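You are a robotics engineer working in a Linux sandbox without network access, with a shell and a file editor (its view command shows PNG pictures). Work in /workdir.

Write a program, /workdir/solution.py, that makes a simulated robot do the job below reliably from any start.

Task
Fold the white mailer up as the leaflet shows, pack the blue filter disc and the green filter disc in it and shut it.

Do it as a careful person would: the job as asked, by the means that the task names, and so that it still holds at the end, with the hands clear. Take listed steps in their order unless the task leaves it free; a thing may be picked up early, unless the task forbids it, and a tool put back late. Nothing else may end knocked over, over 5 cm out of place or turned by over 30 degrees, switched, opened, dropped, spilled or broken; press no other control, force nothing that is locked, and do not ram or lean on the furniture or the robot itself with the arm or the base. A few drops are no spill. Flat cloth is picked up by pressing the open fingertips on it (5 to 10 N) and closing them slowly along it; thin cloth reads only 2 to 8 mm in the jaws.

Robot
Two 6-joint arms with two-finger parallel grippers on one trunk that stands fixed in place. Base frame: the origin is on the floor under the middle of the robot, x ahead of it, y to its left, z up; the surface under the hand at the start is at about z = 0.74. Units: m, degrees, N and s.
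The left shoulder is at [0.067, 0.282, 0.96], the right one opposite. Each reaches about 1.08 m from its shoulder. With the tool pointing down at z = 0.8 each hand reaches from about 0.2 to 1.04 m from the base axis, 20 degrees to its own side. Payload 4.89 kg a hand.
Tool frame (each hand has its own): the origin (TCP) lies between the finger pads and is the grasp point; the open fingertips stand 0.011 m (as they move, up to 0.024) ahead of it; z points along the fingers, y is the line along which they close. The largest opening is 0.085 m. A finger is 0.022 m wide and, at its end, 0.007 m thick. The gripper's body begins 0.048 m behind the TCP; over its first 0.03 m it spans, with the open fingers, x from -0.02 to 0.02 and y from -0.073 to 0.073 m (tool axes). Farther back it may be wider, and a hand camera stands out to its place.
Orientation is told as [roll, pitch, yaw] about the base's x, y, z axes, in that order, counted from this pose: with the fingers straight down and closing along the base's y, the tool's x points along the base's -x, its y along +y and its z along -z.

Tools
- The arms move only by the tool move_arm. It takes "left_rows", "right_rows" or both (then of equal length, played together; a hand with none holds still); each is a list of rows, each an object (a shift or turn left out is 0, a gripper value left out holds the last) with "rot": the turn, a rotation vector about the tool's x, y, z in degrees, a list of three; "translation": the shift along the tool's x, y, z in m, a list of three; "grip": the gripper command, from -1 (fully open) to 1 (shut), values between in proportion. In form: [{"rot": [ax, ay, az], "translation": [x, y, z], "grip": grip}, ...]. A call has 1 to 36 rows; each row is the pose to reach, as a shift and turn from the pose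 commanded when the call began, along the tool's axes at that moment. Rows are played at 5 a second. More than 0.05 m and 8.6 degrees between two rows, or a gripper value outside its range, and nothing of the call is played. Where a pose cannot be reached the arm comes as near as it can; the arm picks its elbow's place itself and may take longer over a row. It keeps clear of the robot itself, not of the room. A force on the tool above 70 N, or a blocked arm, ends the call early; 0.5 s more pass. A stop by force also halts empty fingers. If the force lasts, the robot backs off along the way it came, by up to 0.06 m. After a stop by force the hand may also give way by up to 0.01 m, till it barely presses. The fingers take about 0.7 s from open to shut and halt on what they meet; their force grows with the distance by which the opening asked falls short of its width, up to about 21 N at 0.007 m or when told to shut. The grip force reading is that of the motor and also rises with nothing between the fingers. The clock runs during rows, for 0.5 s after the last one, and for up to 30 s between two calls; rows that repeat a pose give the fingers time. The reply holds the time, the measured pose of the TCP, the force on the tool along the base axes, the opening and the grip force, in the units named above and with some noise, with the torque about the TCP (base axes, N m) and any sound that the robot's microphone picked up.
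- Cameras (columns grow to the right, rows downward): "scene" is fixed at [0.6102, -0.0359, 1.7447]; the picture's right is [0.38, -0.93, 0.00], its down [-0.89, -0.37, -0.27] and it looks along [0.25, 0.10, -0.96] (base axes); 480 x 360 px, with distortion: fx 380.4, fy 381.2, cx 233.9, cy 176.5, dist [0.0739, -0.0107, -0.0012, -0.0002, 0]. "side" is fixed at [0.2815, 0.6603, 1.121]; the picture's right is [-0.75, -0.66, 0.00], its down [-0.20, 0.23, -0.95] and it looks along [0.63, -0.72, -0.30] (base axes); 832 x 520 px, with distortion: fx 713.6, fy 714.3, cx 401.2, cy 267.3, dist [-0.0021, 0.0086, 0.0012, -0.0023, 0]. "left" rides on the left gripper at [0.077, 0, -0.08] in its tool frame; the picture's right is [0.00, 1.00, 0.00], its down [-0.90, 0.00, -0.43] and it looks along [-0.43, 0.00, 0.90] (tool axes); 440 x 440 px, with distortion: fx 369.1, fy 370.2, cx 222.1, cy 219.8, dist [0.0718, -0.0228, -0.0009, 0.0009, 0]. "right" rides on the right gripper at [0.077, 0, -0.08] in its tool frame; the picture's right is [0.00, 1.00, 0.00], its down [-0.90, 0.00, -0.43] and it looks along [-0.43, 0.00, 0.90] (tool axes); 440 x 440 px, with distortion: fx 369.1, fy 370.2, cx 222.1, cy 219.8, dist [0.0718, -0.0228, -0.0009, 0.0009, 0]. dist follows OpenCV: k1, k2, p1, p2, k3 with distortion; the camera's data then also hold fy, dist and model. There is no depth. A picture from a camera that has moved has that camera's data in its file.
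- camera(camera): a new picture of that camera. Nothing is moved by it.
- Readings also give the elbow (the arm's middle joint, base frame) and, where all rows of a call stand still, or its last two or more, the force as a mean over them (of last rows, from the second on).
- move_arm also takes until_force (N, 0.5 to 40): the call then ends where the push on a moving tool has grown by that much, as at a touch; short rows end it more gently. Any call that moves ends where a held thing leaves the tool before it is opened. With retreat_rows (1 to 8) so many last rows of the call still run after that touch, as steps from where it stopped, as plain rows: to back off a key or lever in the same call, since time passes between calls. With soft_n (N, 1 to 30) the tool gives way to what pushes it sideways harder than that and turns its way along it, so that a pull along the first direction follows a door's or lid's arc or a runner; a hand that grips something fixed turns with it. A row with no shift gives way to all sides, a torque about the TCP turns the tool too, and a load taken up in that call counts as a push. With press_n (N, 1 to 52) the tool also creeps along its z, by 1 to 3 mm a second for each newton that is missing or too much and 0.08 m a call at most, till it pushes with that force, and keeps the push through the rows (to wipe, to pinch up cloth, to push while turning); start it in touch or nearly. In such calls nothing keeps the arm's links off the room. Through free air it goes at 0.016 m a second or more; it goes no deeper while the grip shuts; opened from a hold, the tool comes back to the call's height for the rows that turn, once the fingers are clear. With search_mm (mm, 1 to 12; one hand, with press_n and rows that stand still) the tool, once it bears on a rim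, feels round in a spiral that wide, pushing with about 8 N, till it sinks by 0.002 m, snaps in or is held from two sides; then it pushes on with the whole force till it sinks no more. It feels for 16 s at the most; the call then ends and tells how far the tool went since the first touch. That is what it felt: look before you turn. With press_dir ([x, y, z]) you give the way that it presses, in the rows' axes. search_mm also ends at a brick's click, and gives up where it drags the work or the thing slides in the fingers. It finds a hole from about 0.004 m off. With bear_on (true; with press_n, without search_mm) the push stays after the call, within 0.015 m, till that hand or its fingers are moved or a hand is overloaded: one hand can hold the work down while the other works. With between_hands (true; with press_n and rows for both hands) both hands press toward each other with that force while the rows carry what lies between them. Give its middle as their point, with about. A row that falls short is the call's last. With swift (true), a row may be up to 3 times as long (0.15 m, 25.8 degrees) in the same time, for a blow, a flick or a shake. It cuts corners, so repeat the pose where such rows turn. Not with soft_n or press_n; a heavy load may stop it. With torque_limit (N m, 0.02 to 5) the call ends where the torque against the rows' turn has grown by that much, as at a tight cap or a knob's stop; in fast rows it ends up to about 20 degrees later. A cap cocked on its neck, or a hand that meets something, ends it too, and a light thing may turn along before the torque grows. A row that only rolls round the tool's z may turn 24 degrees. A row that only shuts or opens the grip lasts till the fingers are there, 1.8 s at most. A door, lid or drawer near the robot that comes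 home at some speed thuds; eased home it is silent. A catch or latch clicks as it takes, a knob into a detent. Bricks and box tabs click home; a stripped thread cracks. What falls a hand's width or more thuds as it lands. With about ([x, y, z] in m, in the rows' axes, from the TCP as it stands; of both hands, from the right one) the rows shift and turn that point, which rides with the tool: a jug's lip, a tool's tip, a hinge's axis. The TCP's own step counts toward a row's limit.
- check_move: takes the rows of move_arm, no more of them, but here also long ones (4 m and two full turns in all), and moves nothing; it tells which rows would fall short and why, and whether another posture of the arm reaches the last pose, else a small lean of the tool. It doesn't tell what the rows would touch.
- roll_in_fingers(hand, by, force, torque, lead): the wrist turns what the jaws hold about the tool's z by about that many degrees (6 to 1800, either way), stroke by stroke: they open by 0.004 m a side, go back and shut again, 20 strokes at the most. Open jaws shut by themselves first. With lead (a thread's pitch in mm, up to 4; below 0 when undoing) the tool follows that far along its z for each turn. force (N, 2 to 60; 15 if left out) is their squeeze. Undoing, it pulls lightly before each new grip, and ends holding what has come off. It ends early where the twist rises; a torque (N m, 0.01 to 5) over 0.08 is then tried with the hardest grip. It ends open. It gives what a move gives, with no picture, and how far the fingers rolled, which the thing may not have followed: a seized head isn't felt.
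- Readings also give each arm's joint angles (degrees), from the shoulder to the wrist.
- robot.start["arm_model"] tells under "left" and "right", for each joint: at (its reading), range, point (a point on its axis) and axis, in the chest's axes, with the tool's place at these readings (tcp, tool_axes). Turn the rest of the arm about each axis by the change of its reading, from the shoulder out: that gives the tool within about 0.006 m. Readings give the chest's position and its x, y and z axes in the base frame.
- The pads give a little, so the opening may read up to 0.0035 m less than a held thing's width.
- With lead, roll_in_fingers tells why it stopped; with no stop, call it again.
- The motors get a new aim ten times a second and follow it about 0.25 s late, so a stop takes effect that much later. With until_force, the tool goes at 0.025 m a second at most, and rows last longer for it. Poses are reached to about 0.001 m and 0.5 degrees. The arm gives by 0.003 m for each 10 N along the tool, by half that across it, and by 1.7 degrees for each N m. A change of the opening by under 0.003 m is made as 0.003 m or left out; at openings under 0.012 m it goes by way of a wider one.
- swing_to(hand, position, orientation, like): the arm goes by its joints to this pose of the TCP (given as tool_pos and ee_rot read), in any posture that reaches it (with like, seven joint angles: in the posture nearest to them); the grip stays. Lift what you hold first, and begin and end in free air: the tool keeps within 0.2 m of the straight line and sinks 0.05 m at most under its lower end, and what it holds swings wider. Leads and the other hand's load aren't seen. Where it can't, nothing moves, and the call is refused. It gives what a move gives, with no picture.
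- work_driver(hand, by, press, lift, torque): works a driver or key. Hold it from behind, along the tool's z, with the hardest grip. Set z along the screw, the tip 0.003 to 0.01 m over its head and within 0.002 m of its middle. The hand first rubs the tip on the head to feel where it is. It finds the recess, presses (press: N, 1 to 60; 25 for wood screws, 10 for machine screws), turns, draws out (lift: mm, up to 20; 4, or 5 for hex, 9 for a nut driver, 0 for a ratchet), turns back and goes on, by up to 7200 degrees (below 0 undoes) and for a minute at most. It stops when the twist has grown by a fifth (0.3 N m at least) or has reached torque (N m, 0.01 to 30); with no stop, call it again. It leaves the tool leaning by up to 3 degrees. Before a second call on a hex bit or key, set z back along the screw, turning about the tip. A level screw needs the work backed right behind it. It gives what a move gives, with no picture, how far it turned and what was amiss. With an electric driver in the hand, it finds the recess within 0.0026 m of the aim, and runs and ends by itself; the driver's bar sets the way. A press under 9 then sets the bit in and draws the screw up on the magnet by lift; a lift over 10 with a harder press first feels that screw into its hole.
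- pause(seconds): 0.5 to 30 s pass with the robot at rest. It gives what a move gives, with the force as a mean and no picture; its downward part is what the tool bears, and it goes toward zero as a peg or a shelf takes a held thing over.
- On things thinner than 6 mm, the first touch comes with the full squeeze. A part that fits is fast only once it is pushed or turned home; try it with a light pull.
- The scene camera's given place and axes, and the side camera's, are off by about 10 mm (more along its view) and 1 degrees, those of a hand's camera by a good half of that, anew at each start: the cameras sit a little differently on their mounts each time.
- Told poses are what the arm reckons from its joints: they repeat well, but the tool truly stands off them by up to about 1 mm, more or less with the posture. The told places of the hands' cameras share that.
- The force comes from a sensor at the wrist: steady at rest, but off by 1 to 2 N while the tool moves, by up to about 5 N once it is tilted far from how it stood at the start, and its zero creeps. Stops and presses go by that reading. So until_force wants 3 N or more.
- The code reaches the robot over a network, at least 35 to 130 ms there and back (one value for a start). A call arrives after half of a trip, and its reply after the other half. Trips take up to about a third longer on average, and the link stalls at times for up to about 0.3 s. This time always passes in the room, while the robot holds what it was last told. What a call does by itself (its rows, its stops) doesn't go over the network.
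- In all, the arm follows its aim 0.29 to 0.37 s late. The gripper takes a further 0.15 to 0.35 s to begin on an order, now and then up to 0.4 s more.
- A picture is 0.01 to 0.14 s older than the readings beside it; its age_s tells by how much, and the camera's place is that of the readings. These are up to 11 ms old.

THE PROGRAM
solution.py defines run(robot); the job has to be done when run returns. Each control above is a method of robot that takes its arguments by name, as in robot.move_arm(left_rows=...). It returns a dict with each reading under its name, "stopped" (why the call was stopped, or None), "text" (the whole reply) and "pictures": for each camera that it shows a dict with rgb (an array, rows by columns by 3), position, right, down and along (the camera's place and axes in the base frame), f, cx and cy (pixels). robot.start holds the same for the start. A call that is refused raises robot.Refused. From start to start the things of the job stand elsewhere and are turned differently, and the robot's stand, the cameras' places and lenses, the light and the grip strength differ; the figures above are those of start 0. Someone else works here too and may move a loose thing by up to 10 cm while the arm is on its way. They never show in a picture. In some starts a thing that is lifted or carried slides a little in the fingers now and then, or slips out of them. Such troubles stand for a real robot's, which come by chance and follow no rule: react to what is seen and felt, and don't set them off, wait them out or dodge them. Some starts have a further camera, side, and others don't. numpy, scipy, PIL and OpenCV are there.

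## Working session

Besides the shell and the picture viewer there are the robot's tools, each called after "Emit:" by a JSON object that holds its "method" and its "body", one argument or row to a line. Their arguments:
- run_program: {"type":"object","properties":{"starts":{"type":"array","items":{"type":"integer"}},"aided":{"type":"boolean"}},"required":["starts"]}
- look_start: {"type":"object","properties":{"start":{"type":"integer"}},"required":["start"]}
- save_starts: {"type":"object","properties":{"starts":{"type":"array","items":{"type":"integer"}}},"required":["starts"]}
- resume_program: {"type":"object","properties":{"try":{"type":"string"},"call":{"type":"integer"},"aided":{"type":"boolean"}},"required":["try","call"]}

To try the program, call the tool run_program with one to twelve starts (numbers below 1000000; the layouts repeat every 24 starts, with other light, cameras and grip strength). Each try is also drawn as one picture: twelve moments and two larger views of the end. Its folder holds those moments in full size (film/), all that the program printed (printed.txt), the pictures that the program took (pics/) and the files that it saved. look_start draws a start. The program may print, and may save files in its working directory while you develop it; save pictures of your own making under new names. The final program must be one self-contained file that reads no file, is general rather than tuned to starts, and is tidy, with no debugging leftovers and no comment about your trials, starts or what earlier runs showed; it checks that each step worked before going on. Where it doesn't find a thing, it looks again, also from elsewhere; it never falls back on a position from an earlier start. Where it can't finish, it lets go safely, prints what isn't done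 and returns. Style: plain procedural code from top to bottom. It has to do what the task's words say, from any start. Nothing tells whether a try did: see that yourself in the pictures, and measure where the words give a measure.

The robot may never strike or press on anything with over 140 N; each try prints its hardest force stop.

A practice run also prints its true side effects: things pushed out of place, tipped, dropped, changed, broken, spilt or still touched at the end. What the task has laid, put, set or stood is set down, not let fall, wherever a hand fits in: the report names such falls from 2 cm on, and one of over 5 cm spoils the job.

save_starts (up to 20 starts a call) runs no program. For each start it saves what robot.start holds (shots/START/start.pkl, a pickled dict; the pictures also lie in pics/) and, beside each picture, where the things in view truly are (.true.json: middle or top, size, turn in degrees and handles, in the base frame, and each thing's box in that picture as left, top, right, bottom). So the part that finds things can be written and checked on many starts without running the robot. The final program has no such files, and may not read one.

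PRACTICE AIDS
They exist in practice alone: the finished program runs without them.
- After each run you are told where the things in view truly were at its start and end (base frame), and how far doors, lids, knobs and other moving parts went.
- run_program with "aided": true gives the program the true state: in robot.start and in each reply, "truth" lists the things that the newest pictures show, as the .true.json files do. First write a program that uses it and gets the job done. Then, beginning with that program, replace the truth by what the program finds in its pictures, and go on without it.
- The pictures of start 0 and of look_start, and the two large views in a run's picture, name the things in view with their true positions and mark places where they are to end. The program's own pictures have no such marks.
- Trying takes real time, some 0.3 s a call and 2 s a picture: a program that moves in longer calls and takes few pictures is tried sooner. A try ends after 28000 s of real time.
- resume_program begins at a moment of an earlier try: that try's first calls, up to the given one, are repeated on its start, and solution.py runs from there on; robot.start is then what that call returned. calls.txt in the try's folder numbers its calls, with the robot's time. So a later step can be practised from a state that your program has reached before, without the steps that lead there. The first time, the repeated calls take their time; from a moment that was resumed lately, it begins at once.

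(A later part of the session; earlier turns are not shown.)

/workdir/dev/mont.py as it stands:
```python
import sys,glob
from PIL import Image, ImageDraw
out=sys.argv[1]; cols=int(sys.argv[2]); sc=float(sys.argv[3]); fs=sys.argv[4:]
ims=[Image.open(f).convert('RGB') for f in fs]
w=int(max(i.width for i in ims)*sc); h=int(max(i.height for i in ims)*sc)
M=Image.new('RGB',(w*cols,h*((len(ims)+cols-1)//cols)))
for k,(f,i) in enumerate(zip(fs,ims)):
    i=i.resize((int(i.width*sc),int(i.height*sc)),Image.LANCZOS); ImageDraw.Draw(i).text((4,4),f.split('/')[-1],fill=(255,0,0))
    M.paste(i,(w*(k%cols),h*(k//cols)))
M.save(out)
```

View /workdir/pics/a.png

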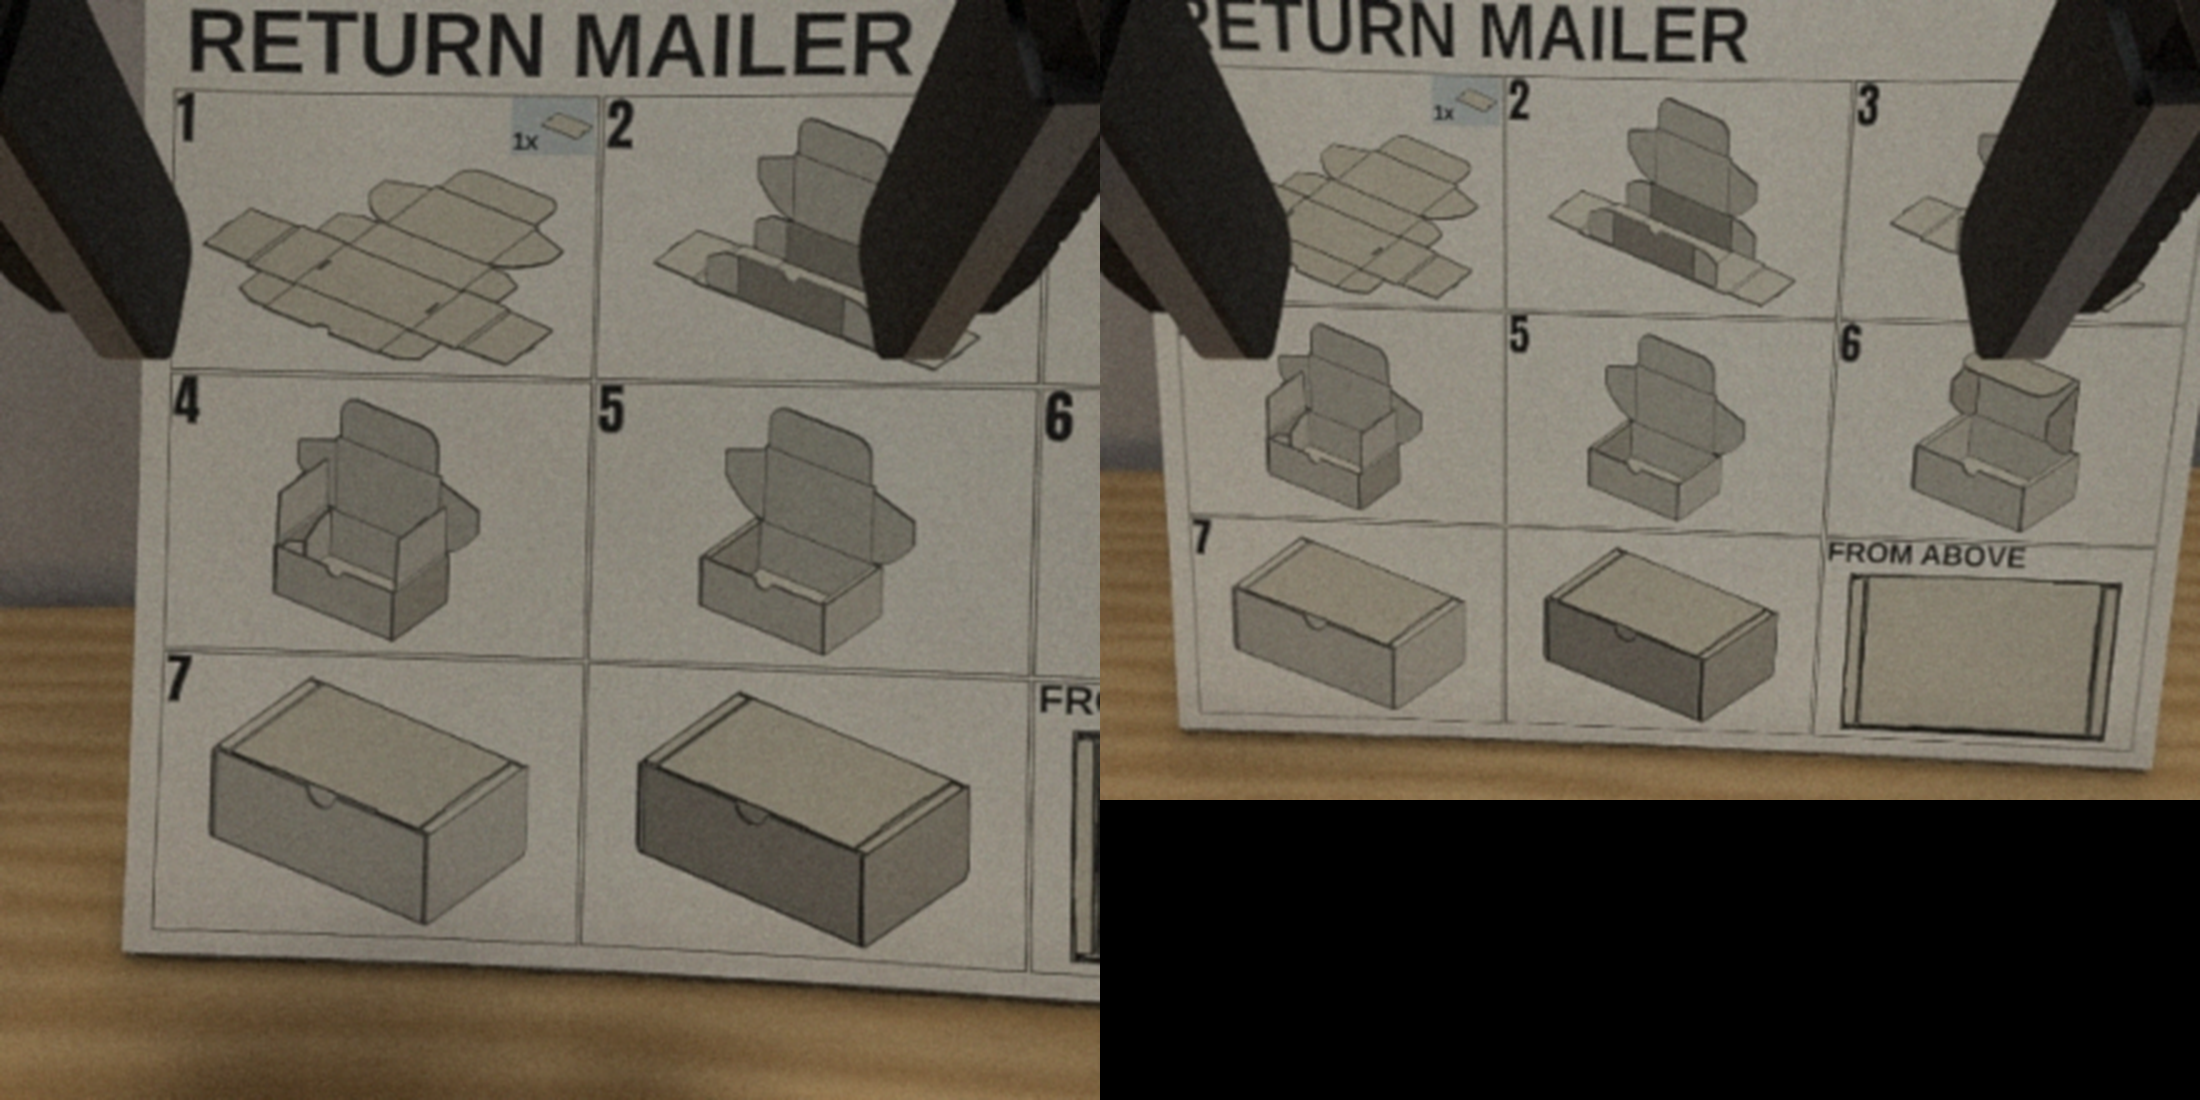

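View /workdir/pics/b.png

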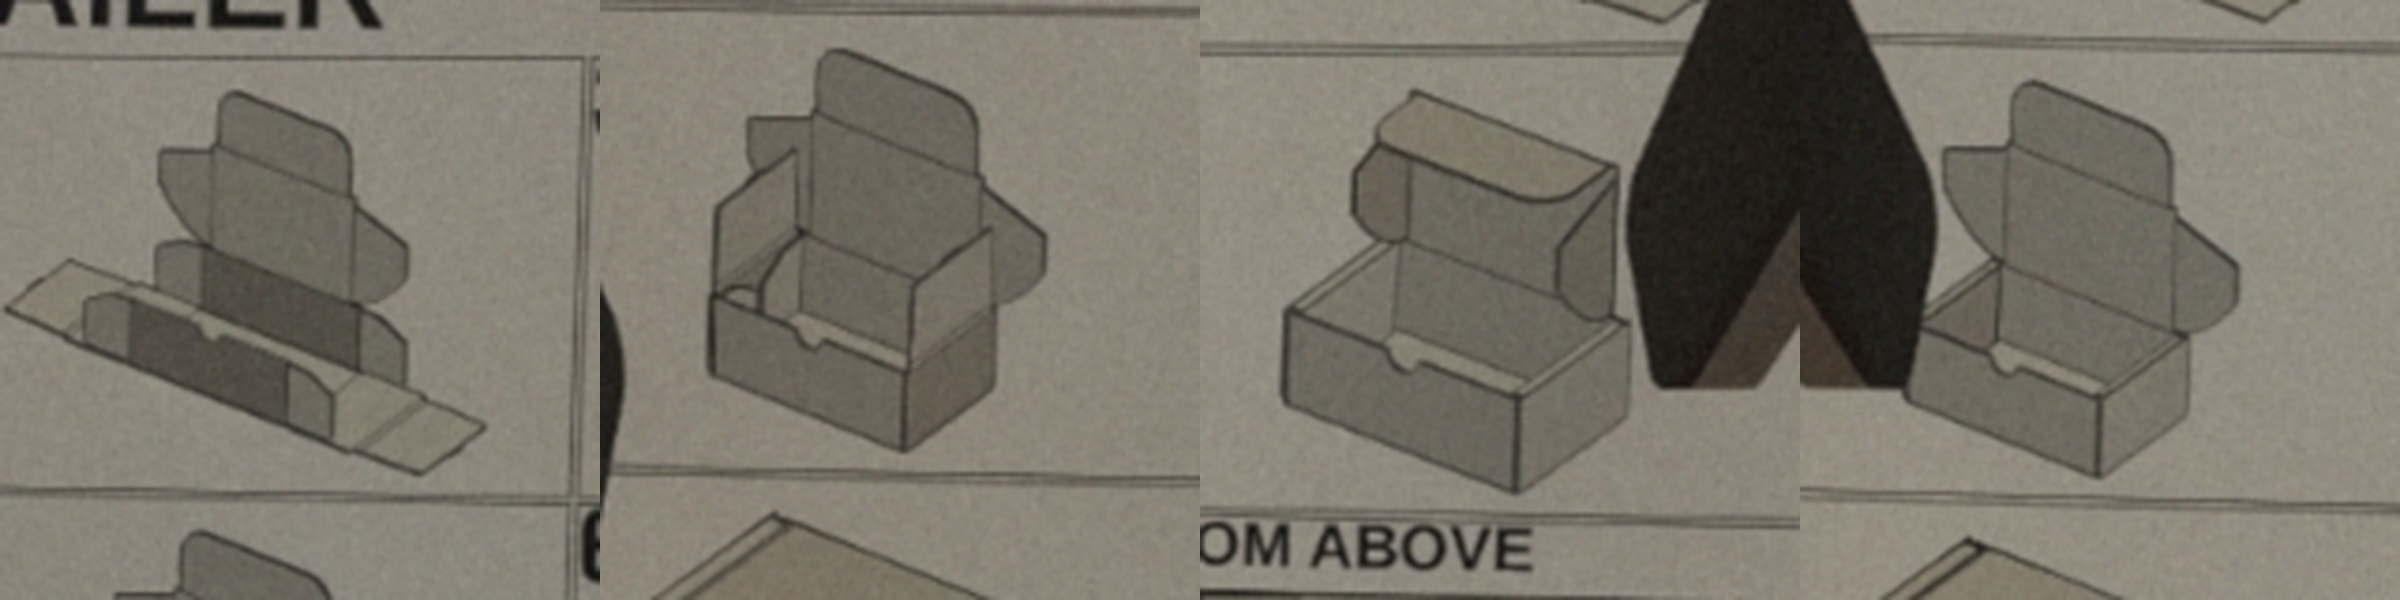

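```bash
cd /workdir/dev; cat > lib0.py <<'E'
import numpy as np, cv2, pickle, json
from scipy.spatial.transform import Rotation as Rot, Slerp
np.set_printoptions(precision=4,suppress=True,linewidth=200)
R0 = np.diag([-1.0, 1.0, -1.0])
S = {}
TIP=0.024
def rpy(r,p,y): return Rot.from_euler('xyz',[r,p,y],degrees=True).as_matrix()@R0
def to_rpy(R): return Rot.from_matrix(R@R0.T).as_euler('xyz',degrees=True)
def rot(axis,deg):
    a=np.array(axis,float); return Rot.from_rotvec(a/np.linalg.norm(a)*deg,degrees=True).as_matrix()
X,Y,Z=np.eye(3)
def begin(robot):
    S['robot']=robot; S['last']=robot.start; S['cmd']={}; S['grip']={}
    for h in ('left','right'):
        S['cmd'][h]=measured(h)
def measured(h):
    r=S['last']; return np.array(r[h+'_tool_pos'],float), rpy(*r[h+'_ee_rot'])
def force(h): return np.array(S['last'][h+'_wrist_force'])
def play(paths,step=0.04,turn=8,grip=None,**kw):
    """paths: {hand:[(p,R),...]} same number of waypoints"""
    hs=list(paths); n=len(paths[hs[0]]); dense={h:[] for h in hs}; prev={h:S['cmd'][h] for h in hs}
    for i in range(n):
        k=1; dd={}
        for h in hs:
            p,R=paths[h][i][:2]; p0,Ra=prev[h]
            rv=Rot.from_matrix(Ra.T@R).as_rotvec(degrees=True); d=np.array(p)-p0; dd[h]=(d,rv)
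            k=max(k,int(np.ceil(max(np.linalg.norm(d)/step,np.linalg.norm(rv)/turn)-1e-6)))
        for h in hs:
            p0,Ra=prev[h]; d,rv=dd[h]
            g=paths[h][i][2] if len(paths[h][i])>2 else (grip or {}).get(h)
            for j in range(1,k+1): dense[h].append((p0+d*j/k,Ra@Rot.from_rotvec(rv*j/k,degrees=True).as_matrix(),g))
            prev[h]=dense[h][-1][:2]
    N=len(dense[hs[0]])
    for a in range(0,N,36):
        args={}
        for h in hs:
            p0,Ra=S['cmd'][h]; rows=[]
            for p,R,g in dense[h][a:a+36]:
                row={'rot':[float(v) for v in Rot.from_matrix(Ra.T@R).as_rotvec(degrees=True)],'translation':[float(v) for v in Ra.T@(p-p0)]}
                if g is not None: row['grip']=float(g)
                rows.append(row)
            args[h+'_rows']=rows
        r=S['robot'].move_arm(**args,**kw); S['last']=r
        extra=[l for l in r['text'].split('\n') if not l.startswith(('time','left_','right_','chest','left joints','right joints'))]
        if extra: print('   NOTE',extra)
        bad=False
        for h in hs:
            want=dense[h][a:a+36][-1][:2]; got=measured(h)
            e=np.linalg.norm(want[0]-got[0]); ea=np.degrees(Rot.from_matrix(want[1].T@got[1]).magnitude())
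            if r['stopped'] or e>0.008 or ea>4 or 'press_n' in kw:
                if not r['stopped'] and 'press_n' not in kw: print('   SHORT',h,round(e,4),round(ea,1)); bad=True
                S['cmd'][h]=got
            else: S['cmd'][h]=want
        if r['stopped'] or bad: return r
    return r
def go(h,p,R,g=None,**kw): return play({h:[(np.array(p,float),R,g)]},**kw)
def truth(cam='scene'):
    r=S['robot'].camera(camera=cam); S['last']=r
    return {t['name'].replace('white mailer ','').replace('white ',''):t for t in r['truth']}
def short(n): return ''.join(w[0] for w in n.split()).upper()
def show(T=None,tag=''):
    if T is None: T={t['name'].replace('white mailer ','').replace('white ',''):t for t in S['last'].get('truth',[])}
    m=T.get('mailer')
    print(tag,'|',(m['centre'],m['yaw'],m['tilt']) if m else None,' '.join('%s=%.0f'%(short(n),t['now']) for n,t in sorted(T.items()) if 'now' in t))
def frame_from_truth(T):
    m=T['mailer']; a=np.radians(m['yaw']); c=np.array(m['centre'])
    pts=[];
    ref={'left inner wall':(-153,0),'right inner wall':(153,0),'left wall top':(-146.3,0),'right wall top':(146.3,0),'lid':(0,114.5),'tuck flap':(0,214.1),'left lid wing':(-72,162.7),'right lid wing':(72,162.7),
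     'left front ear':(-80,-83.8),'right front ear':(80,-83.8),'left back ear':(-80,83.8),'right back ear':(80,83.8)}
    ref2={'left outer wall':(-83.2,0),'right outer wall':(83.2,0),'front wall':(0,-51.5),'back wall':(0,51.5)}
    flat=all(abs(t['now'])<3 for t in T.values() if 'now' in t)
    A=[(0,0)];B=[c[:2]]
    for n,v in list(ref2.items())+(list(ref.items()) if flat else []):
        if n in T: A.append(v); B.append(T[n]['pivot'][:2])
    A=np.array(A)/1000;B=np.array(B)
    if flat:
        a0=A-A.mean(0); b0=B-B.mean(0)
        a=np.arctan2((a0[:,0]*b0[:,1]-a0[:,1]*b0[:,0]).sum(),(a0*b0).sum())
    R=rot(Z,np.degrees(a)); o=(B-A@R[:2,:2].T).mean(0)
    S['M']=(np.array([o[0],o[1],0.74]),R)
def W(x,y,z):
    o,R=S['M']; return o+R@np.array([x,y,z])/1000
def inM(p):
    o,R=S['M']; return np.round(R.T@(np.array(p)-o)*1000,1)
def ori(cam_deg,lean_deg=0,lean_dir=0):
    """fingers down, camera toward cam_deg (mailer frame), body leaning toward lean_dir"""
    Rd=rot(Z,cam_deg+180)@R0
    d=rot(Z,lean_dir)@X
    return S['M'][1]@rot(np.cross(Z,d),lean_deg)@Rd
def tip(x,y,z,R,off=(0,0,0),g=None):
    """pose with the tool point (closed tip + off mm) at x,y,z"""
    return (W(x,y,z)-R@(np.array(off)/1000+[0,0,TIP]),R,g)
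def tipnow(h,off=(0,0,0)):
    p,R=measured(h); return inM(p+R@(np.array(off)/1000+[0,0,TIP]))
def fM(h): return np.round(S['M'][1].T@force(h),1)
def hold(h,n=3): return play({h:[S['cmd'][h]]*n})
E
cat > e2.py <<'E'
def run(robot):
    begin(robot)
    T={t['name'].replace('white mailer ','').replace('white ',''):t for t in robot.start['truth']}
    frame_from_truth(T); print(S['M'])
    Rr=ori(-90,0,0); Rl=ori(-90)
    play({'right':[tip(50,0,60,Rr,g=1)],'left':[tip(-228,25,60,Rl,g=1)]})
    play({'right':[tip(50,0,12,Rr,g=1)],'left':[tip(-228,25,12,Rl,g=1)]})
    hold('right'); print(fM('right'),fM('left'),tipnow('right'),tipnow('left'),S['last']['left_gripper_width'])
    r=play({'left':[tip(-228,25,-6,Rl)]},step=0.001,until_force=4); print(r['stopped'],tipnow('left'),fM('left'))
    hold('left'); print(tipnow('left'),fM('left'))
    for z in (3,2,1,0,-1,-2,-3,-2,-1,0,1,2,3):
        play({'left':[tip(-228,25,z,Rl)]*3}); print(z,tipnow('left'),fM('left'))
    for z in (6,5,4,3,2,1,0):
        play({'right':[tip(50,0,z,Rr)]*3}); print(z,tipnow('right'),fM('right'))
    show(tag='move'); show(truth('side')); show(truth('left'));show(truth('scene'))
E
cat lib0.py e2.py > ../solution.py
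```

```text
(no output)
```

Emit:
{"method": "run_program", "body": {
  "starts": [4],
  "aided": true
}}

```text
start 4: the program ran to its end; ended at 36 s after 28 calls; force stops 0; side effects: return box is still touched; picture: runs/004_start4/film.png
truly, at the start (base frame, m): white mailer middle [0.731, 0.006, 0.741], turned -87.0 degrees; blue filter disc middle [0.762, 0.321, 0.749], turned 98.0 degrees; white mailer inside top [0.735, 0.006, 0.743], turned -87.0 degrees; green filter disc middle [0.957, -0.314, 0.749], turned -62.0 degrees; white mailer left inner wall middle [0.722, 0.19, 0.741], turned to -0.0 degrees (shut 90.0, open 0.0); white mailer left wall top middle [0.724, 0.156, 0.741], turned to -0.0 degrees (shut 90.0, open 0.0); white mailer left front ear middle [0.645, 0.105, 0.741], turned to -0.0 degrees (shut 90.0, open 0.0); white mailer left outer wall middle [0.726, 0.121, 0.741], turned to -0.0 degrees (shut 90.0, open 0.0); white mailer left back ear middle [0.808, 0.113, 0.741], turned to 0.0 degrees (shut 90.0, open 0.0); white mailer right inner wall middle [0.74, -0.177, 0.741], turned to -0.0 degrees (shut 90.0, open 0.0); white mailer right wall top middle [0.739, -0.143, 0.741], turned to -0.0 degrees (shut 90.0, open 0.0); white mailer front wall middle [0.649, 0.002, 0.741], turned to 0.0 degrees (shut 90.0, open 0.0); white mailer right front ear middle [0.655, -0.1, 0.741], turned to -0.0 degrees (shut 90.0, open 0.0); white mailer right outer wall middle [0.737, -0.109, 0.741], turned to -0.0 degrees (shut 90.0, open 0.0); white mailer left lid wing middle [0.891, 0.109, 0.741], turned to 0.0 degrees (shut 90.0, open 0.0); white mailer back wall middle [0.814, 0.01, 0.741], turned to -0.0 degrees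 (shut 90.0, open 0.0)
truly, at the end (base frame, m): white mailer middle [0.731, 0.006, 0.741], turned -87.0 degrees; blue filter disc middle [0.762, 0.321, 0.749], turned 98.0 degrees; white mailer inside top [0.735, 0.006, 0.743], turned -87.0 degrees; green filter disc middle [0.957, -0.314, 0.749], turned -62.0 degrees; white mailer left inner wall middle [0.722, 0.19, 0.741], turned to -0.0 degrees (shut 90.0, open 0.0); white mailer right outer wall middle [0.737, -0.109, 0.741], turned to 0.0 degrees (shut 90.0, open 0.0); white mailer left wall top middle [0.724, 0.156, 0.741], turned to -0.0 degrees (shut 90.0, open 0.0); white mailer front wall middle [0.649, 0.002, 0.741], turned to 0.0 degrees (shut 90.0, open 0.0); white mailer back wall middle [0.814, 0.01, 0.741], turned to 0.0 degrees (shut 90.0, open 0.0); white mailer right back ear middle [0.818, -0.092, 0.741], turned to 0.0 degrees (shut 90.0, open 0.0); white mailer right front ear middle [0.655, -0.1, 0.741], turned to 0.0 degrees (shut 90.0, open 0.0); white mailer right wall top middle [0.739, -0.143, 0.741], turned to -0.0 degrees (shut 90.0, open 0.0); white mailer left outer wall middle [0.726, 0.121, 0.741], turned to -0.0 degrees (shut 90.0, open 0.0); white mailer right inner wall middle [0.74, -0.177, 0.742], turned to -0.0 degrees (shut 90.0, open 0.0); white mailer left back ear middle [0.808, 0.113, 0.742], turned to 0.0 degrees (shut 90.0, open 0.0); white mailer left front ear middle [0.645, 0.105, 0.742], turned to 0.0 degrees (shut 90.0, open 0.0)
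truly, parts that move: white mailer left inner wall turns from 90 (shut) to 0 (open) degrees: -0 at the start, -0 to -0 on the way, -0 at the end; white mailer left wall top turns from 90 (shut) to 0 (open) degrees: -0 at the start, -0 to -0 on the way, -0 at the end; white mailer left front ear turns from 90 (shut) to 0 (open) degrees: -0 at the start, -0 to -0 on the way, 0 at the end; white mailer left outer wall turns from 90 (shut) to 0 (open) degrees: -0 at the start, -0 to -0 on the way, -0 at the end; white mailer left back ear turns from 90 (shut) to 0 (open) degrees: 0 at the start, 0 to 0 on the way, 0 at the end; white mailer right inner wall turns from 90 (shut) to 0 (open) degrees: -0 at the start, -0 to -0 on the way, -0 at the end; white mailer right wall top turns from 90 (shut) to 0 (open) degrees: -0 at the start, -0 to -0 on the way, -0 at the end; white mailer front wall turns from 90 (shut) to 0 (open) degrees: 0 at the start, 0 to 0 on the way, 0 at the end
(array([0.7314, 0.0061, 0.74  ]), array([[ 0.0497,  0.9988,  0.    ],
       [-0.9988,  0.0497,  0.    ],
       [ 0.    ,  0.    ,  1.    ]]))
[-0.2 -0.3  0.7] [-0.1 -0.3  0.3] [49.7  0.2 12.4] [-227.8   24.6   12.5] 0.0
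   NOTE ["stopped in row 15 (left hand): the force on the tool changed by as much as was asked; the commanded pose now lies on the row's line, as far along as the tool got"]
stopped in row 15 (left hand): the force on the tool changed by as much as was asked; the commanded pose now lies on the row's line, as far along as the tool got [-228.    24.7    0.7] [0.1 0.2 1. ]
[-228.    24.7    0.7] [-0.1  0.2  0.8]
3 [-228.5   25.5    2.7] [-0.1 -0.4  0.2]
2 [-228.3   25.5    1.5] [-0.1 -0.1  0.4]
1 [-228.3   25.6    0.4] [-0.2  0.1  0.6]
0 [-228.3   25.6    0.3] [-0.3 -0.3  2.8]
-1 [-228.3   25.6    0.3] [-0.4 -1.2  5.3]
-2 [-228.3   25.6    0.3] [-0.8 -1.9  7.2]
-3 [-228.3   25.6    0.3] [-0.7 -2.4  9.5]
-2 [-228.3   25.6    0.3] [-0.7 -1.8  7.6]
-1 [-228.3   25.6    0.3] [-0.5 -1.1  5.5]
0 [-228.3   25.6    0.3] [-0.3 -0.5  3.2]
1 [-228.3   25.6    0.3] [-0.2 -0.3  0.8]
2 [-228.4   25.6    1.3] [-0.  -0.3  0.2]
3 [-228.3   25.4    2.8] [-0.  -0.1 -0.1]
6 [49.6  0.3  6.3] [ 0.3 -0.1  0.7]
5 [49.7  0.4  5.3] [-0.  -0.3  0.9]
4 [49.7  0.2  4.2] [-0.3  0.2  1.3]
3 [49.6  0.4  3.4] [-0.1 -0.3  1.7]
2 [49.6  0.4  3.3] [-0.  -0.8  3.4]
1 [49.6  0.4  3.2] [ 0.4 -1.4  5.5]
0 [49.6  0.4  3.2] [ 0.4 -1.8  7.7]
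move | ([0.731, 0.006, 0.741], -87.0, 0) BW=0 FW=0 LBE=0 LFE=0 LIW=-0 LOW=-0 LWT=-0 RBE=0 RFE=0 RIW=-0 ROW=0 RWT=-0
 | ([0.731, 0.006, 0.741], -87.0, 0) BW=0 FW=0 LBE=0 LFE=0 LIW=-0 LOW=-0 LWT=-0 RBE=0 RFE=0 RIW=-0 ROW=0 RWT=-0
 | ([0.731, 0.006, 0.741], -87.0, 0) BW=0 FW=0 LBE=0 LFE=0 LIW=-0 LOW=-0 LWT=-0 RBE=0 RFE=0 RIW=-0 ROW=0 RWT=-0
 | ([0.731, 0.006, 0.741], -87.0, 0) BW=0 FW=0 LBE=0 LFE=0 LIW=-0 LOW=-0 LWT=-0 RBE=0 RFE=0 RIW=-0 ROW=0 RWT=-0
```

```bash
cd /workdir/dev; cat > e3.py <<'E'
def run(robot):
    begin(robot)
    T={t['name'].replace('white mailer ','').replace('white ',''):t for t in robot.start['truth']}
    frame_from_truth(T); print(S['M'])
    Rr=ori(0,20,0); Rl=ori(180,0,0)
    play({'right':[tip(60,20,60,Rr,g=1)],'left':[tip(-50,-128,60,Rl,g=1)]})
    play({'right':[tip(60,20,12,Rr,g=1)],'left':[tip(-50,-128,12,Rl,g=1)]})
    play({'right':[tip(60,20,0,Rr,off=(11,0,0))]*3,'left':[tip(-50,-128,0.7,Rl)]*3})
    print(fM('right'),fM('left'),tipnow('right'),tipnow('left'))
    for y in np.arange(-124,-118.5,1):
        play({'left':[tip(-50,y,0.7,Rl)]*3}); print(y,tipnow('left'),fM('left'),fM('right'))
    truth('side'); truth('left')
    r=62.5-1.5
    for a in list(range(3,30,3))+list(range(30,91,10)):
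        y=-51.5-r*np.cos(np.radians(a))-1.5*np.sin(np.radians(a))-7+max(0,a-40)*0.06; z=0.7+r*np.sin(np.radians(a))*(1 if a<50 else 0.9)
        play({'left':[tip(-50,y,z,Rl)]*3}); print(a,tipnow('left'),fM('left'),fM('right'),end=' '); show()
    truth('side'); truth('left')
    play({'left':[tip(-50,-130,55,Rl)]*3}); show(tag='released')
    robot.pause(seconds=5); show(truth('side'))
E
cat lib0.py e3.py > ../solution.py
```

```text
(no output)
```

Emit:
{"method": "run_program", "body": {
  "starts": [4],
  "aided": true
}}

```text
start 4: the program ran to its end; ended at 42 s after 32 calls; force stops 0; side effects: return box is still touched; picture: runs/005_start4/film.png
truly, at the start (base frame, m): white mailer middle [0.731, 0.006, 0.741], turned -87.0 degrees; blue filter disc middle [0.762, 0.321, 0.749], turned 98.0 degrees; white mailer inside top [0.735, 0.006, 0.743], turned -87.0 degrees; green filter disc middle [0.957, -0.314, 0.749], turned -62.0 degrees; white mailer left inner wall middle [0.722, 0.19, 0.741], turned to -0.0 degrees (shut 90.0, open 0.0); white mailer left wall top middle [0.724, 0.156, 0.741], turned to -0.0 degrees (shut 90.0, open 0.0); white mailer left front ear middle [0.645, 0.105, 0.741], turned to -0.0 degrees (shut 90.0, open 0.0); white mailer left outer wall middle [0.726, 0.121, 0.741], turned to -0.0 degrees (shut 90.0, open 0.0); white mailer left back ear middle [0.808, 0.113, 0.741], turned to 0.0 degrees (shut 90.0, open 0.0); white mailer right inner wall middle [0.74, -0.177, 0.741], turned to -0.0 degrees (shut 90.0, open 0.0); white mailer right wall top middle [0.739, -0.143, 0.741], turned to -0.0 degrees (shut 90.0, open 0.0); white mailer front wall middle [0.649, 0.002, 0.741], turned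 to 0.0 degrees (shut 90.0, open 0.0); white mailer right front ear middle [0.655, -0.1, 0.741], turned to -0.0 degrees (shut 90.0, open 0.0); white mailer right outer wall middle [0.737, -0.109, 0.741], turned to -0.0 degrees (shut 90.0, open 0.0); white mailer left lid wing middle [0.891, 0.109, 0.741], turned to 0.0 degrees (shut 90.0, open 0.0); white mailer back wall middle [0.814, 0.01, 0.741], turned to -0.0 degrees (shut 90.0, open 0.0)
truly, at the end (base frame, m): white mailer middle [0.732, 0.008, 0.741], turned -87.0 degrees; blue filter disc middle [0.762, 0.321, 0.749], turned 98.0 degrees; white mailer inside top [0.736, 0.009, 0.743], turned -87.0 degrees; green filter disc middle [0.957, -0.314, 0.749], turned -62.0 degrees; white mailer right outer wall middle [0.737, -0.107, 0.741], turned to 0.0 degrees (shut 90.0, open 0.0); white mailer right back ear middle [0.818, -0.09, 0.742], turned to 0.0 degrees (shut 90.0, open 0.0); white mailer back wall middle [0.815, 0.012, 0.741], turned to 0.0 degrees (shut 90.0, open 0.0); white mailer right wall top middle [0.739, -0.141, 0.742], turned to -0.0 degrees (shut 90.0, open 0.0); white mailer front wall middle [0.649, 0.004, 0.742], turned to 0.0 degrees (shut 90.0, open 0.0); white mailer left front ear middle [0.645, 0.107, 0.742], turned to -0.0 degrees (shut 90.0, open 0.0); white mailer right front ear middle [0.655, -0.098, 0.742], turned to 0.0 degrees (shut 90.0, open 0.0); white mailer right inner wall middle [0.741, -0.175, 0.742], turned to -0.0 degrees (shut 90.0, open 0.0); white mailer right lid wing middle [0.901, -0.078, 0.741], turned to 0.0 degrees (shut 90.0, open 0.0); white mailer lid middle [0.896, 0.016, 0.742], turned to -0.0 degrees (shut 90.0, open 0.0); white mailer left outer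 wall middle [0.726, 0.123, 0.742], turned to -0.0 degrees (shut 90.0, open 0.0); white mailer left back ear middle [0.808, 0.115, 0.742], turned to -0.0 degrees (shut 90.0, open 0.0)
truly, parts that move: white mailer left inner wall turns from 90 (shut) to 0 (open) degrees: -0 at the start, -0 to -0 on the way, -0 at the end; white mailer left wall top turns from 90 (shut) to 0 (open) degrees: -0 at the start, -0 to -0 on the way, -0 at the end; white mailer left front ear turns from 90 (shut) to 0 (open) degrees: -0 at the start, -0 to -0 on the way, -0 at the end; white mailer left outer wall turns from 90 (shut) to 0 (open) degrees: -0 at the start, -0 to -0 on the way, -0 at the end; white mailer left back ear turns from 90 (shut) to 0 (open) degrees: 0 at the start, 0 to 0 on the way, -0 at the end; white mailer right inner wall turns from 90 (shut) to 0 (open) degrees: -0 at the start, -0 to -0 on the way, -0 at the end; white mailer right wall top turns from 90 (shut) to 0 (open) degrees: -0 at the start, -0 to -0 on the way, -0 at the end; white mailer front wall turns from 90 (shut) to 0 (open) degrees: 0 at the start, 0 to 0 on the way, 0 at the end
 FW=0 LFE=0 LOW=-0 LWT=-0 L=-0 RBE=0 RFE=0 RIW=-0 RLW=0 ROW=0 RWT=-0
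12 [ -49.2 -118.6   14.1] [-0.3  0.  -0.2] [3.  0.2 6. ]  | ([0.732, 0.008, 0.741], -87.0, 0) BW=0 FW=0 LFE=0 LOW=-0 LWT=-0 L=-0 RBE=0 RFE=0 RIW=-0 RLW=0 ROW=0 RWT=-0
15 [ -50.  -118.    17.2] [-0.2 -0.5 -0.3] [3.  0.1 6. ]  | ([0.732, 0.008, 0.741], -87.0, 0) BW=0 FW=0 LFE=-0 LOW=-0 LWT=-0 L=-0 RBE=0 RFE=0 RIW=-0 RLW=0 ROW=0 RWT=-0
18 [ -50.  -116.7   20.2] [-0.4 -0.3 -0.2] [ 3.6 -0.8  5.7]  | ([0.732, 0.008, 0.741], -87.0, 0) BW=0 FW=0 LFE=-0 LOW=-0 LWT=-0 L=-0 RBE=0 RFE=0 RIW=-0 RLW=0 ROW=0 RWT=-0
21 [ -50.2 -115.9   23.2] [ 0.2 -0.3  0.2] [ 3.3 -1.3  6.2]  | ([0.732, 0.008, 0.741], -87.0, 0) BW=0 FW=0 LFE=-0 LOW=-0 LWT=-0 L=-0 RBE=0 RFE=0 RIW=-0 RLW=0 ROW=0 RWT=-0
24 [ -50.  -115.    25.8] [ 0.4 -0.1 -0.1] [ 3.3 -1.   5.6]  | ([0.732, 0.008, 0.741], -87.0, 0) BW=0 FW=0 LFE=-0 LOW=-0 LWT=-0 L=-0 RBE=0 RFE=0 RIW=-0 RLW=0 ROW=0 RWT=-0
27 [ -49.8 -113.8   28.9] [-0.1 -0.6  0.1] [ 2.7 -1.2  6.1]  | ([0.732, 0.008, 0.741], -87.0, 0) BW=0 FW=0 LFE=-0 LOW=-0 LWT=-0 L=-0 RBE=0 RFE=0 RIW=-0 RLW=0 ROW=0 RWT=-0
30 [ -49.5 -112.2   31.9] [-0.1 -0.1 -0.2] [ 2.9 -0.9  5.8]  | ([0.732, 0.008, 0.741], -87.0, 0) BW=0 FW=0 LFE=-0 LOW=-0 LWT=-0 L=-0 RBE=0 RFE=0 RIW=-0 RLW=0 ROW=0 RWT=-0
40 [ -50.  -106.7   40.3] [ 0.2 -0.3 -0.3] [ 2.8 -0.8  6.2]  | ([0.732, 0.008, 0.741], -87.0, 0) BW=0 FW=0 LFE=-0 LOW=-0 LWT=-0 L=-0 RBE=0 RFE=0 RIW=-0 RLW=0 ROW=0 RWT=-0
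50 [-49.6 -98.3  43.3] [ 0.1 -0.2 -0.3] [ 3.1 -1.4  5.8]  | ([0.732, 0.008, 0.741], -87.0, 0) BW=0 FW=0 LFE=-0 LOW=-0 LWT=-0 L=-0 RBE=0 RFE=0 RIW=-0 RLW=0 ROW=0 RWT=-0
60 [-49.6 -89.5  49. ] [-0.  -0.7  0.1] [ 2.9 -0.9  6.2]  | ([0.732, 0.008, 0.741], -87.0, 0) BW=0 FW=0 LFE=-0 LOW=-0 LWT=-0 L=-0 RBE=0 RFE=0 RIW=-0 RLW=0 ROW=0 RWT=-0
70 [-50.3 -79.2  52.8] [-0.1 -0.5 -0.2] [ 3.  -0.9  6.3]  | ([0.732, 0.008, 0.741], -87.0, 0) BW=0 FW=0 LFE=-0 LOW=-0 LWT=-0 L=-0 RBE=0 RFE=0 RIW=-0 RLW=0 ROW=0 RWT=-0
80 [-50.3 -68.2  54.7] [-0.  -0.4 -0.2] [ 2.9 -0.6  5.8]  | ([0.732, 0.008, 0.741], -87.0, 0) BW=0 FW=0 LFE=-0 LOW=-0 LWT=-0 L=-0 RBE=0 RFE=0 RIW=-0 RLW=0 ROW=0 RWT=-0
90 [-50.  -57.3  55.7] [ 0.2 -0.4  0. ] [ 2.8 -0.5  6.1]  | ([0.732, 0.008, 0.741], -87.0, 0) BW=0 FW=0 LFE=-0 LOW=-0 LWT=-0 L=-0 RBE=0 RFE=0 RIW=-0 RLW=0 ROW=0 RWT=-0
released | ([0.732, 0.008, 0.741], -87.0, 0) BW=0 FW=0 LBE=-0 LFE=-0 LOW=-0 L=-0 RBE=0 RFE=0 RIW=-0 RLW=0 ROW=0 RWT=-0
 | ([0.732, 0.008, 0.741], -87.0, 0) BW=0 FW=0 LBE=-0 LFE=-0 LOW=-0 L=-0 RBE=0 RFE=0 RIW=-0 RLW=0 ROW=0 RWT=-0
```

```bash
cd /workdir; head -14 runs/005_start4/printed.txt | cut -c1-150; python3 dev/mont.py pics/a.png 2 1 $(ls runs/005_start4/pics/*.png | tail -n +5 | head -4)
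```

```text
(array([0.7314, 0.0061, 0.74  ]), array([[ 0.0497,  0.9988,  0.    ],
       [-0.9988,  0.0497,  0.    ],
       [ 0.    ,  0.    ,  1.    ]]))
[3.8 0.2 6. ] [0.2 0.2 0.3] [50.9 21.2  6.9] [ -50.6 -128.5    0.8]
-124.0 [ -50.  -123.9    1.1] [-0.  -0.3  0.1] [3.6 0.  5.9]
-123.0 [ -50.6 -123.2    1.1] [ 0.1 -0.4  0. ] [ 3.7 -0.1  5.9]
-122.0 [ -50.  -122.     1.2] [-0.  -0.4  0.3] [ 3.2 -0.1  6.4]
-121.0 [ -50.  -120.6    1.4] [-0.  -0.3  0.1] [3.3 0.4 6.2]
-120.0 [ -50.  -120.6    1.4] [-0.2 -0.6  0.3] [3.5 0.3 6.2]
-119.0 [ -49.7 -119.2    1.6] [-0.1 -1.   0.9] [3.5 0.3 5.9]
3 [ -49.6 -119.4    4.2] [ 0.1 -0.1 -0.2] [3.3 0.6 5.8]  | ([0.732, 0.008, 0.741], -87.0, 0) BW=0 FW=0 LFE=0 LOW=-0 LWT=-0 L=-0 RBE=0 RFE=0 RIW=-0 RLW
6 [ -50.  -119.4    7.4] [-0.2 -0.5 -0.1] [3.3 0.  6.3]  | ([0.732, 0.008, 0.741], -87.0, 0) BW=0 FW=0 LFE=0 LOW=-0 LWT=-0 L=-0 RBE=0 RFE=0 RIW=-0 RLW
9 [ -50.2 -119.4   10.9] [-0.4 -0.5 -0.2] [ 3.3 -0.1  5.9]  | ([0.732, 0.008, 0.741], -87.0, 0) BW=0 FW=0 LFE=0 LOW=-0 LWT=-0 L=-0 RBE=0 RFE=0 RIW=-0 
12 [ -49.2 -118.6   14.1] [-0.3  0.  -0.2] [3.  0.2 6. ]  | ([0.732, 0.008, 0.741], -87.0, 0) BW=0 FW=0 LFE=0 LOW=-0 LWT=-0 L=-0 RBE=0 RFE=0 RIW=-0 RL
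```

View /workdir/pics/a.png

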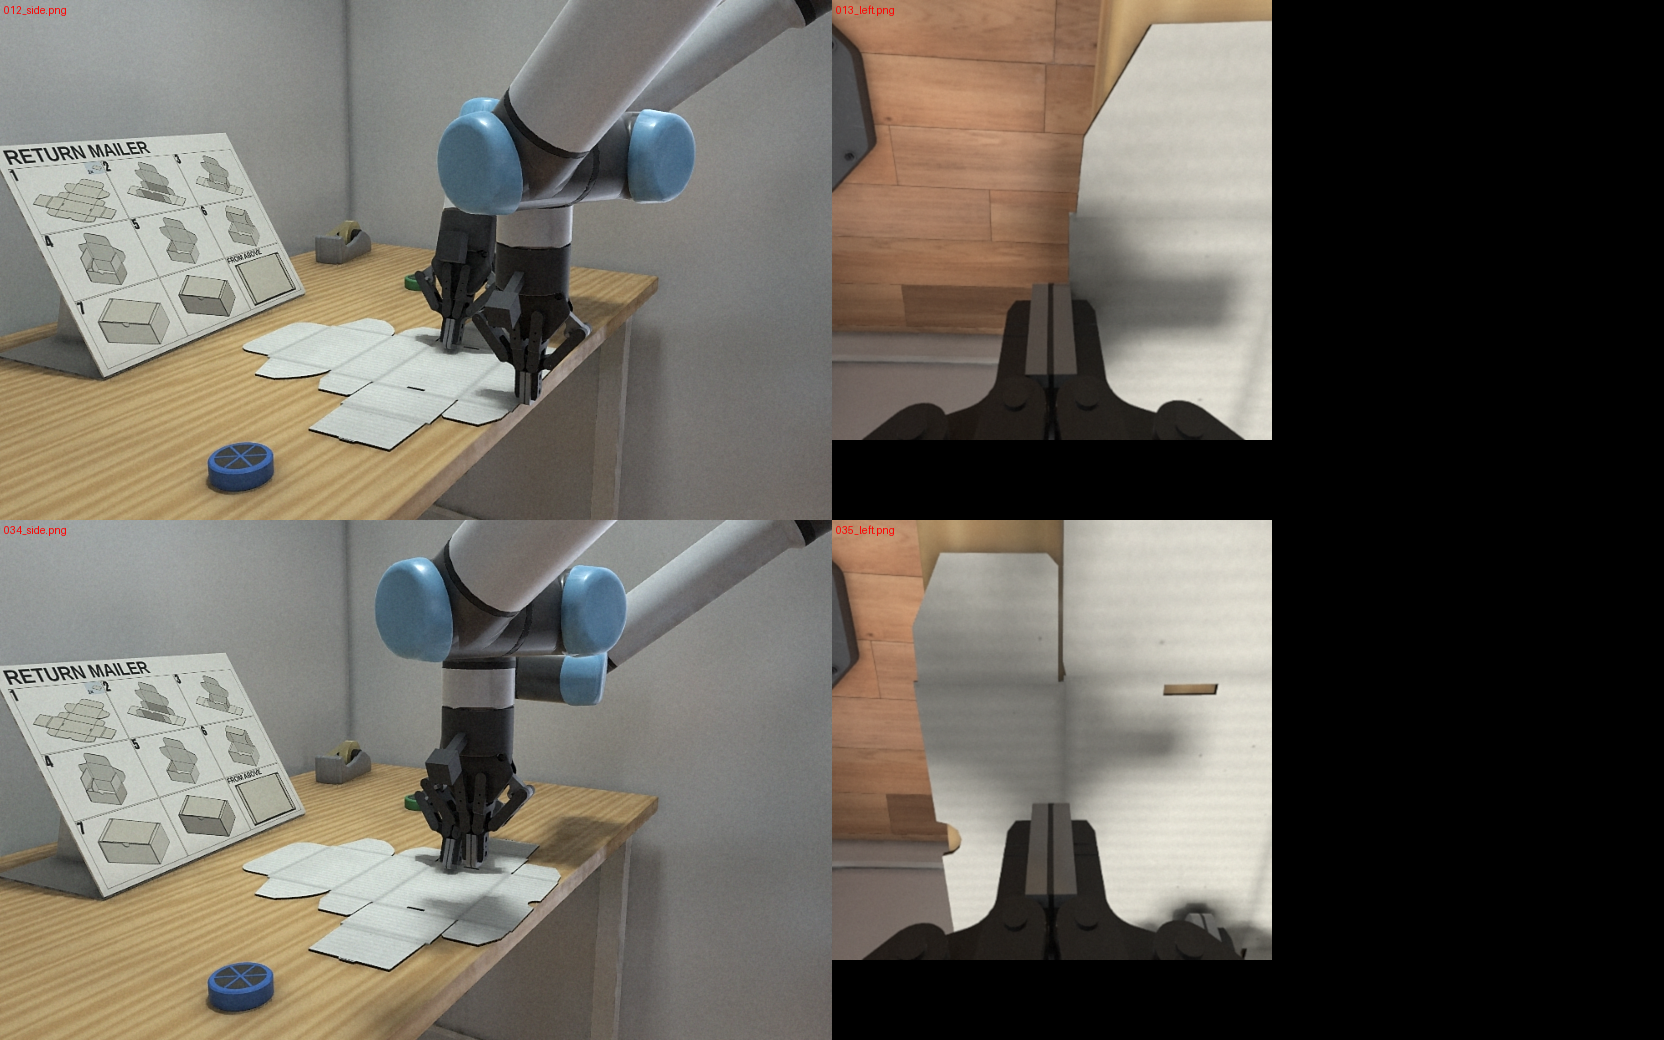

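```bash
cd /workdir/dev; cat >> lib0.py <<'E'
def ang(n):
    for t in S['last'].get('truth',[]):
        if t['name']=='white mailer '+n: return t['now']
def T0(robot): return {t['name'].replace('white mailer ','').replace('white ',''):t for t in robot.start['truth']}
E
cat > e3.py <<'E'
def run(robot):
    begin(robot)
    frame_from_truth(T0(robot))
    Rr=ori(0,20,0); Rl=ori(180,0,0)
    play({'right':[tip(60,20,60,Rr,g=1)],'left':[tip(-50,-128,60,Rl,g=1)]})
    play({'right':[tip(60,20,12,Rr,g=1)],'left':[tip(-50,-128,12,Rl,g=1)]})
    play({'right':[tip(60,20,-3,Rr,off=(11,0,0))]*3,'left':[tip(-50,-128,0.,Rl)]*3})
    print(fM('right'),fM('left'),tipnow('right'),tipnow('left'))
    truth('side')
    for y in np.arange(-122,-112.5,1):
        play({'left':[tip(-50,y,0,Rl)]*3}); print(y,tipnow('left'),fM('left'),fM('right'))
        if fM('left')[1]<-4: break
    y0=y
    truth('left'); truth('side')
    r=-y0-7-51.5
    for a in list(range(3,30,3))+list(range(30,91,10)):
        y=-51.5-r*np.cos(np.radians(a))-1.5*np.sin(np.radians(a))-7; z=0+r*np.sin(np.radians(a))*(1 if a<50 else 0.9)
        play({'left':[tip(-50,y,z,Rl)]*3}); print(a,tipnow('left'),fM('left'),fM('right'),ang('front wall'))
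    truth('left'); truth('side')
    play({'left':[tip(-50,-130,55,Rl)]*3}); show(tag='released')
    robot.pause(seconds=5); show(truth('side'))
E
cat lib0.py e3.py > ../solution.py
```

```text
(no output)
```

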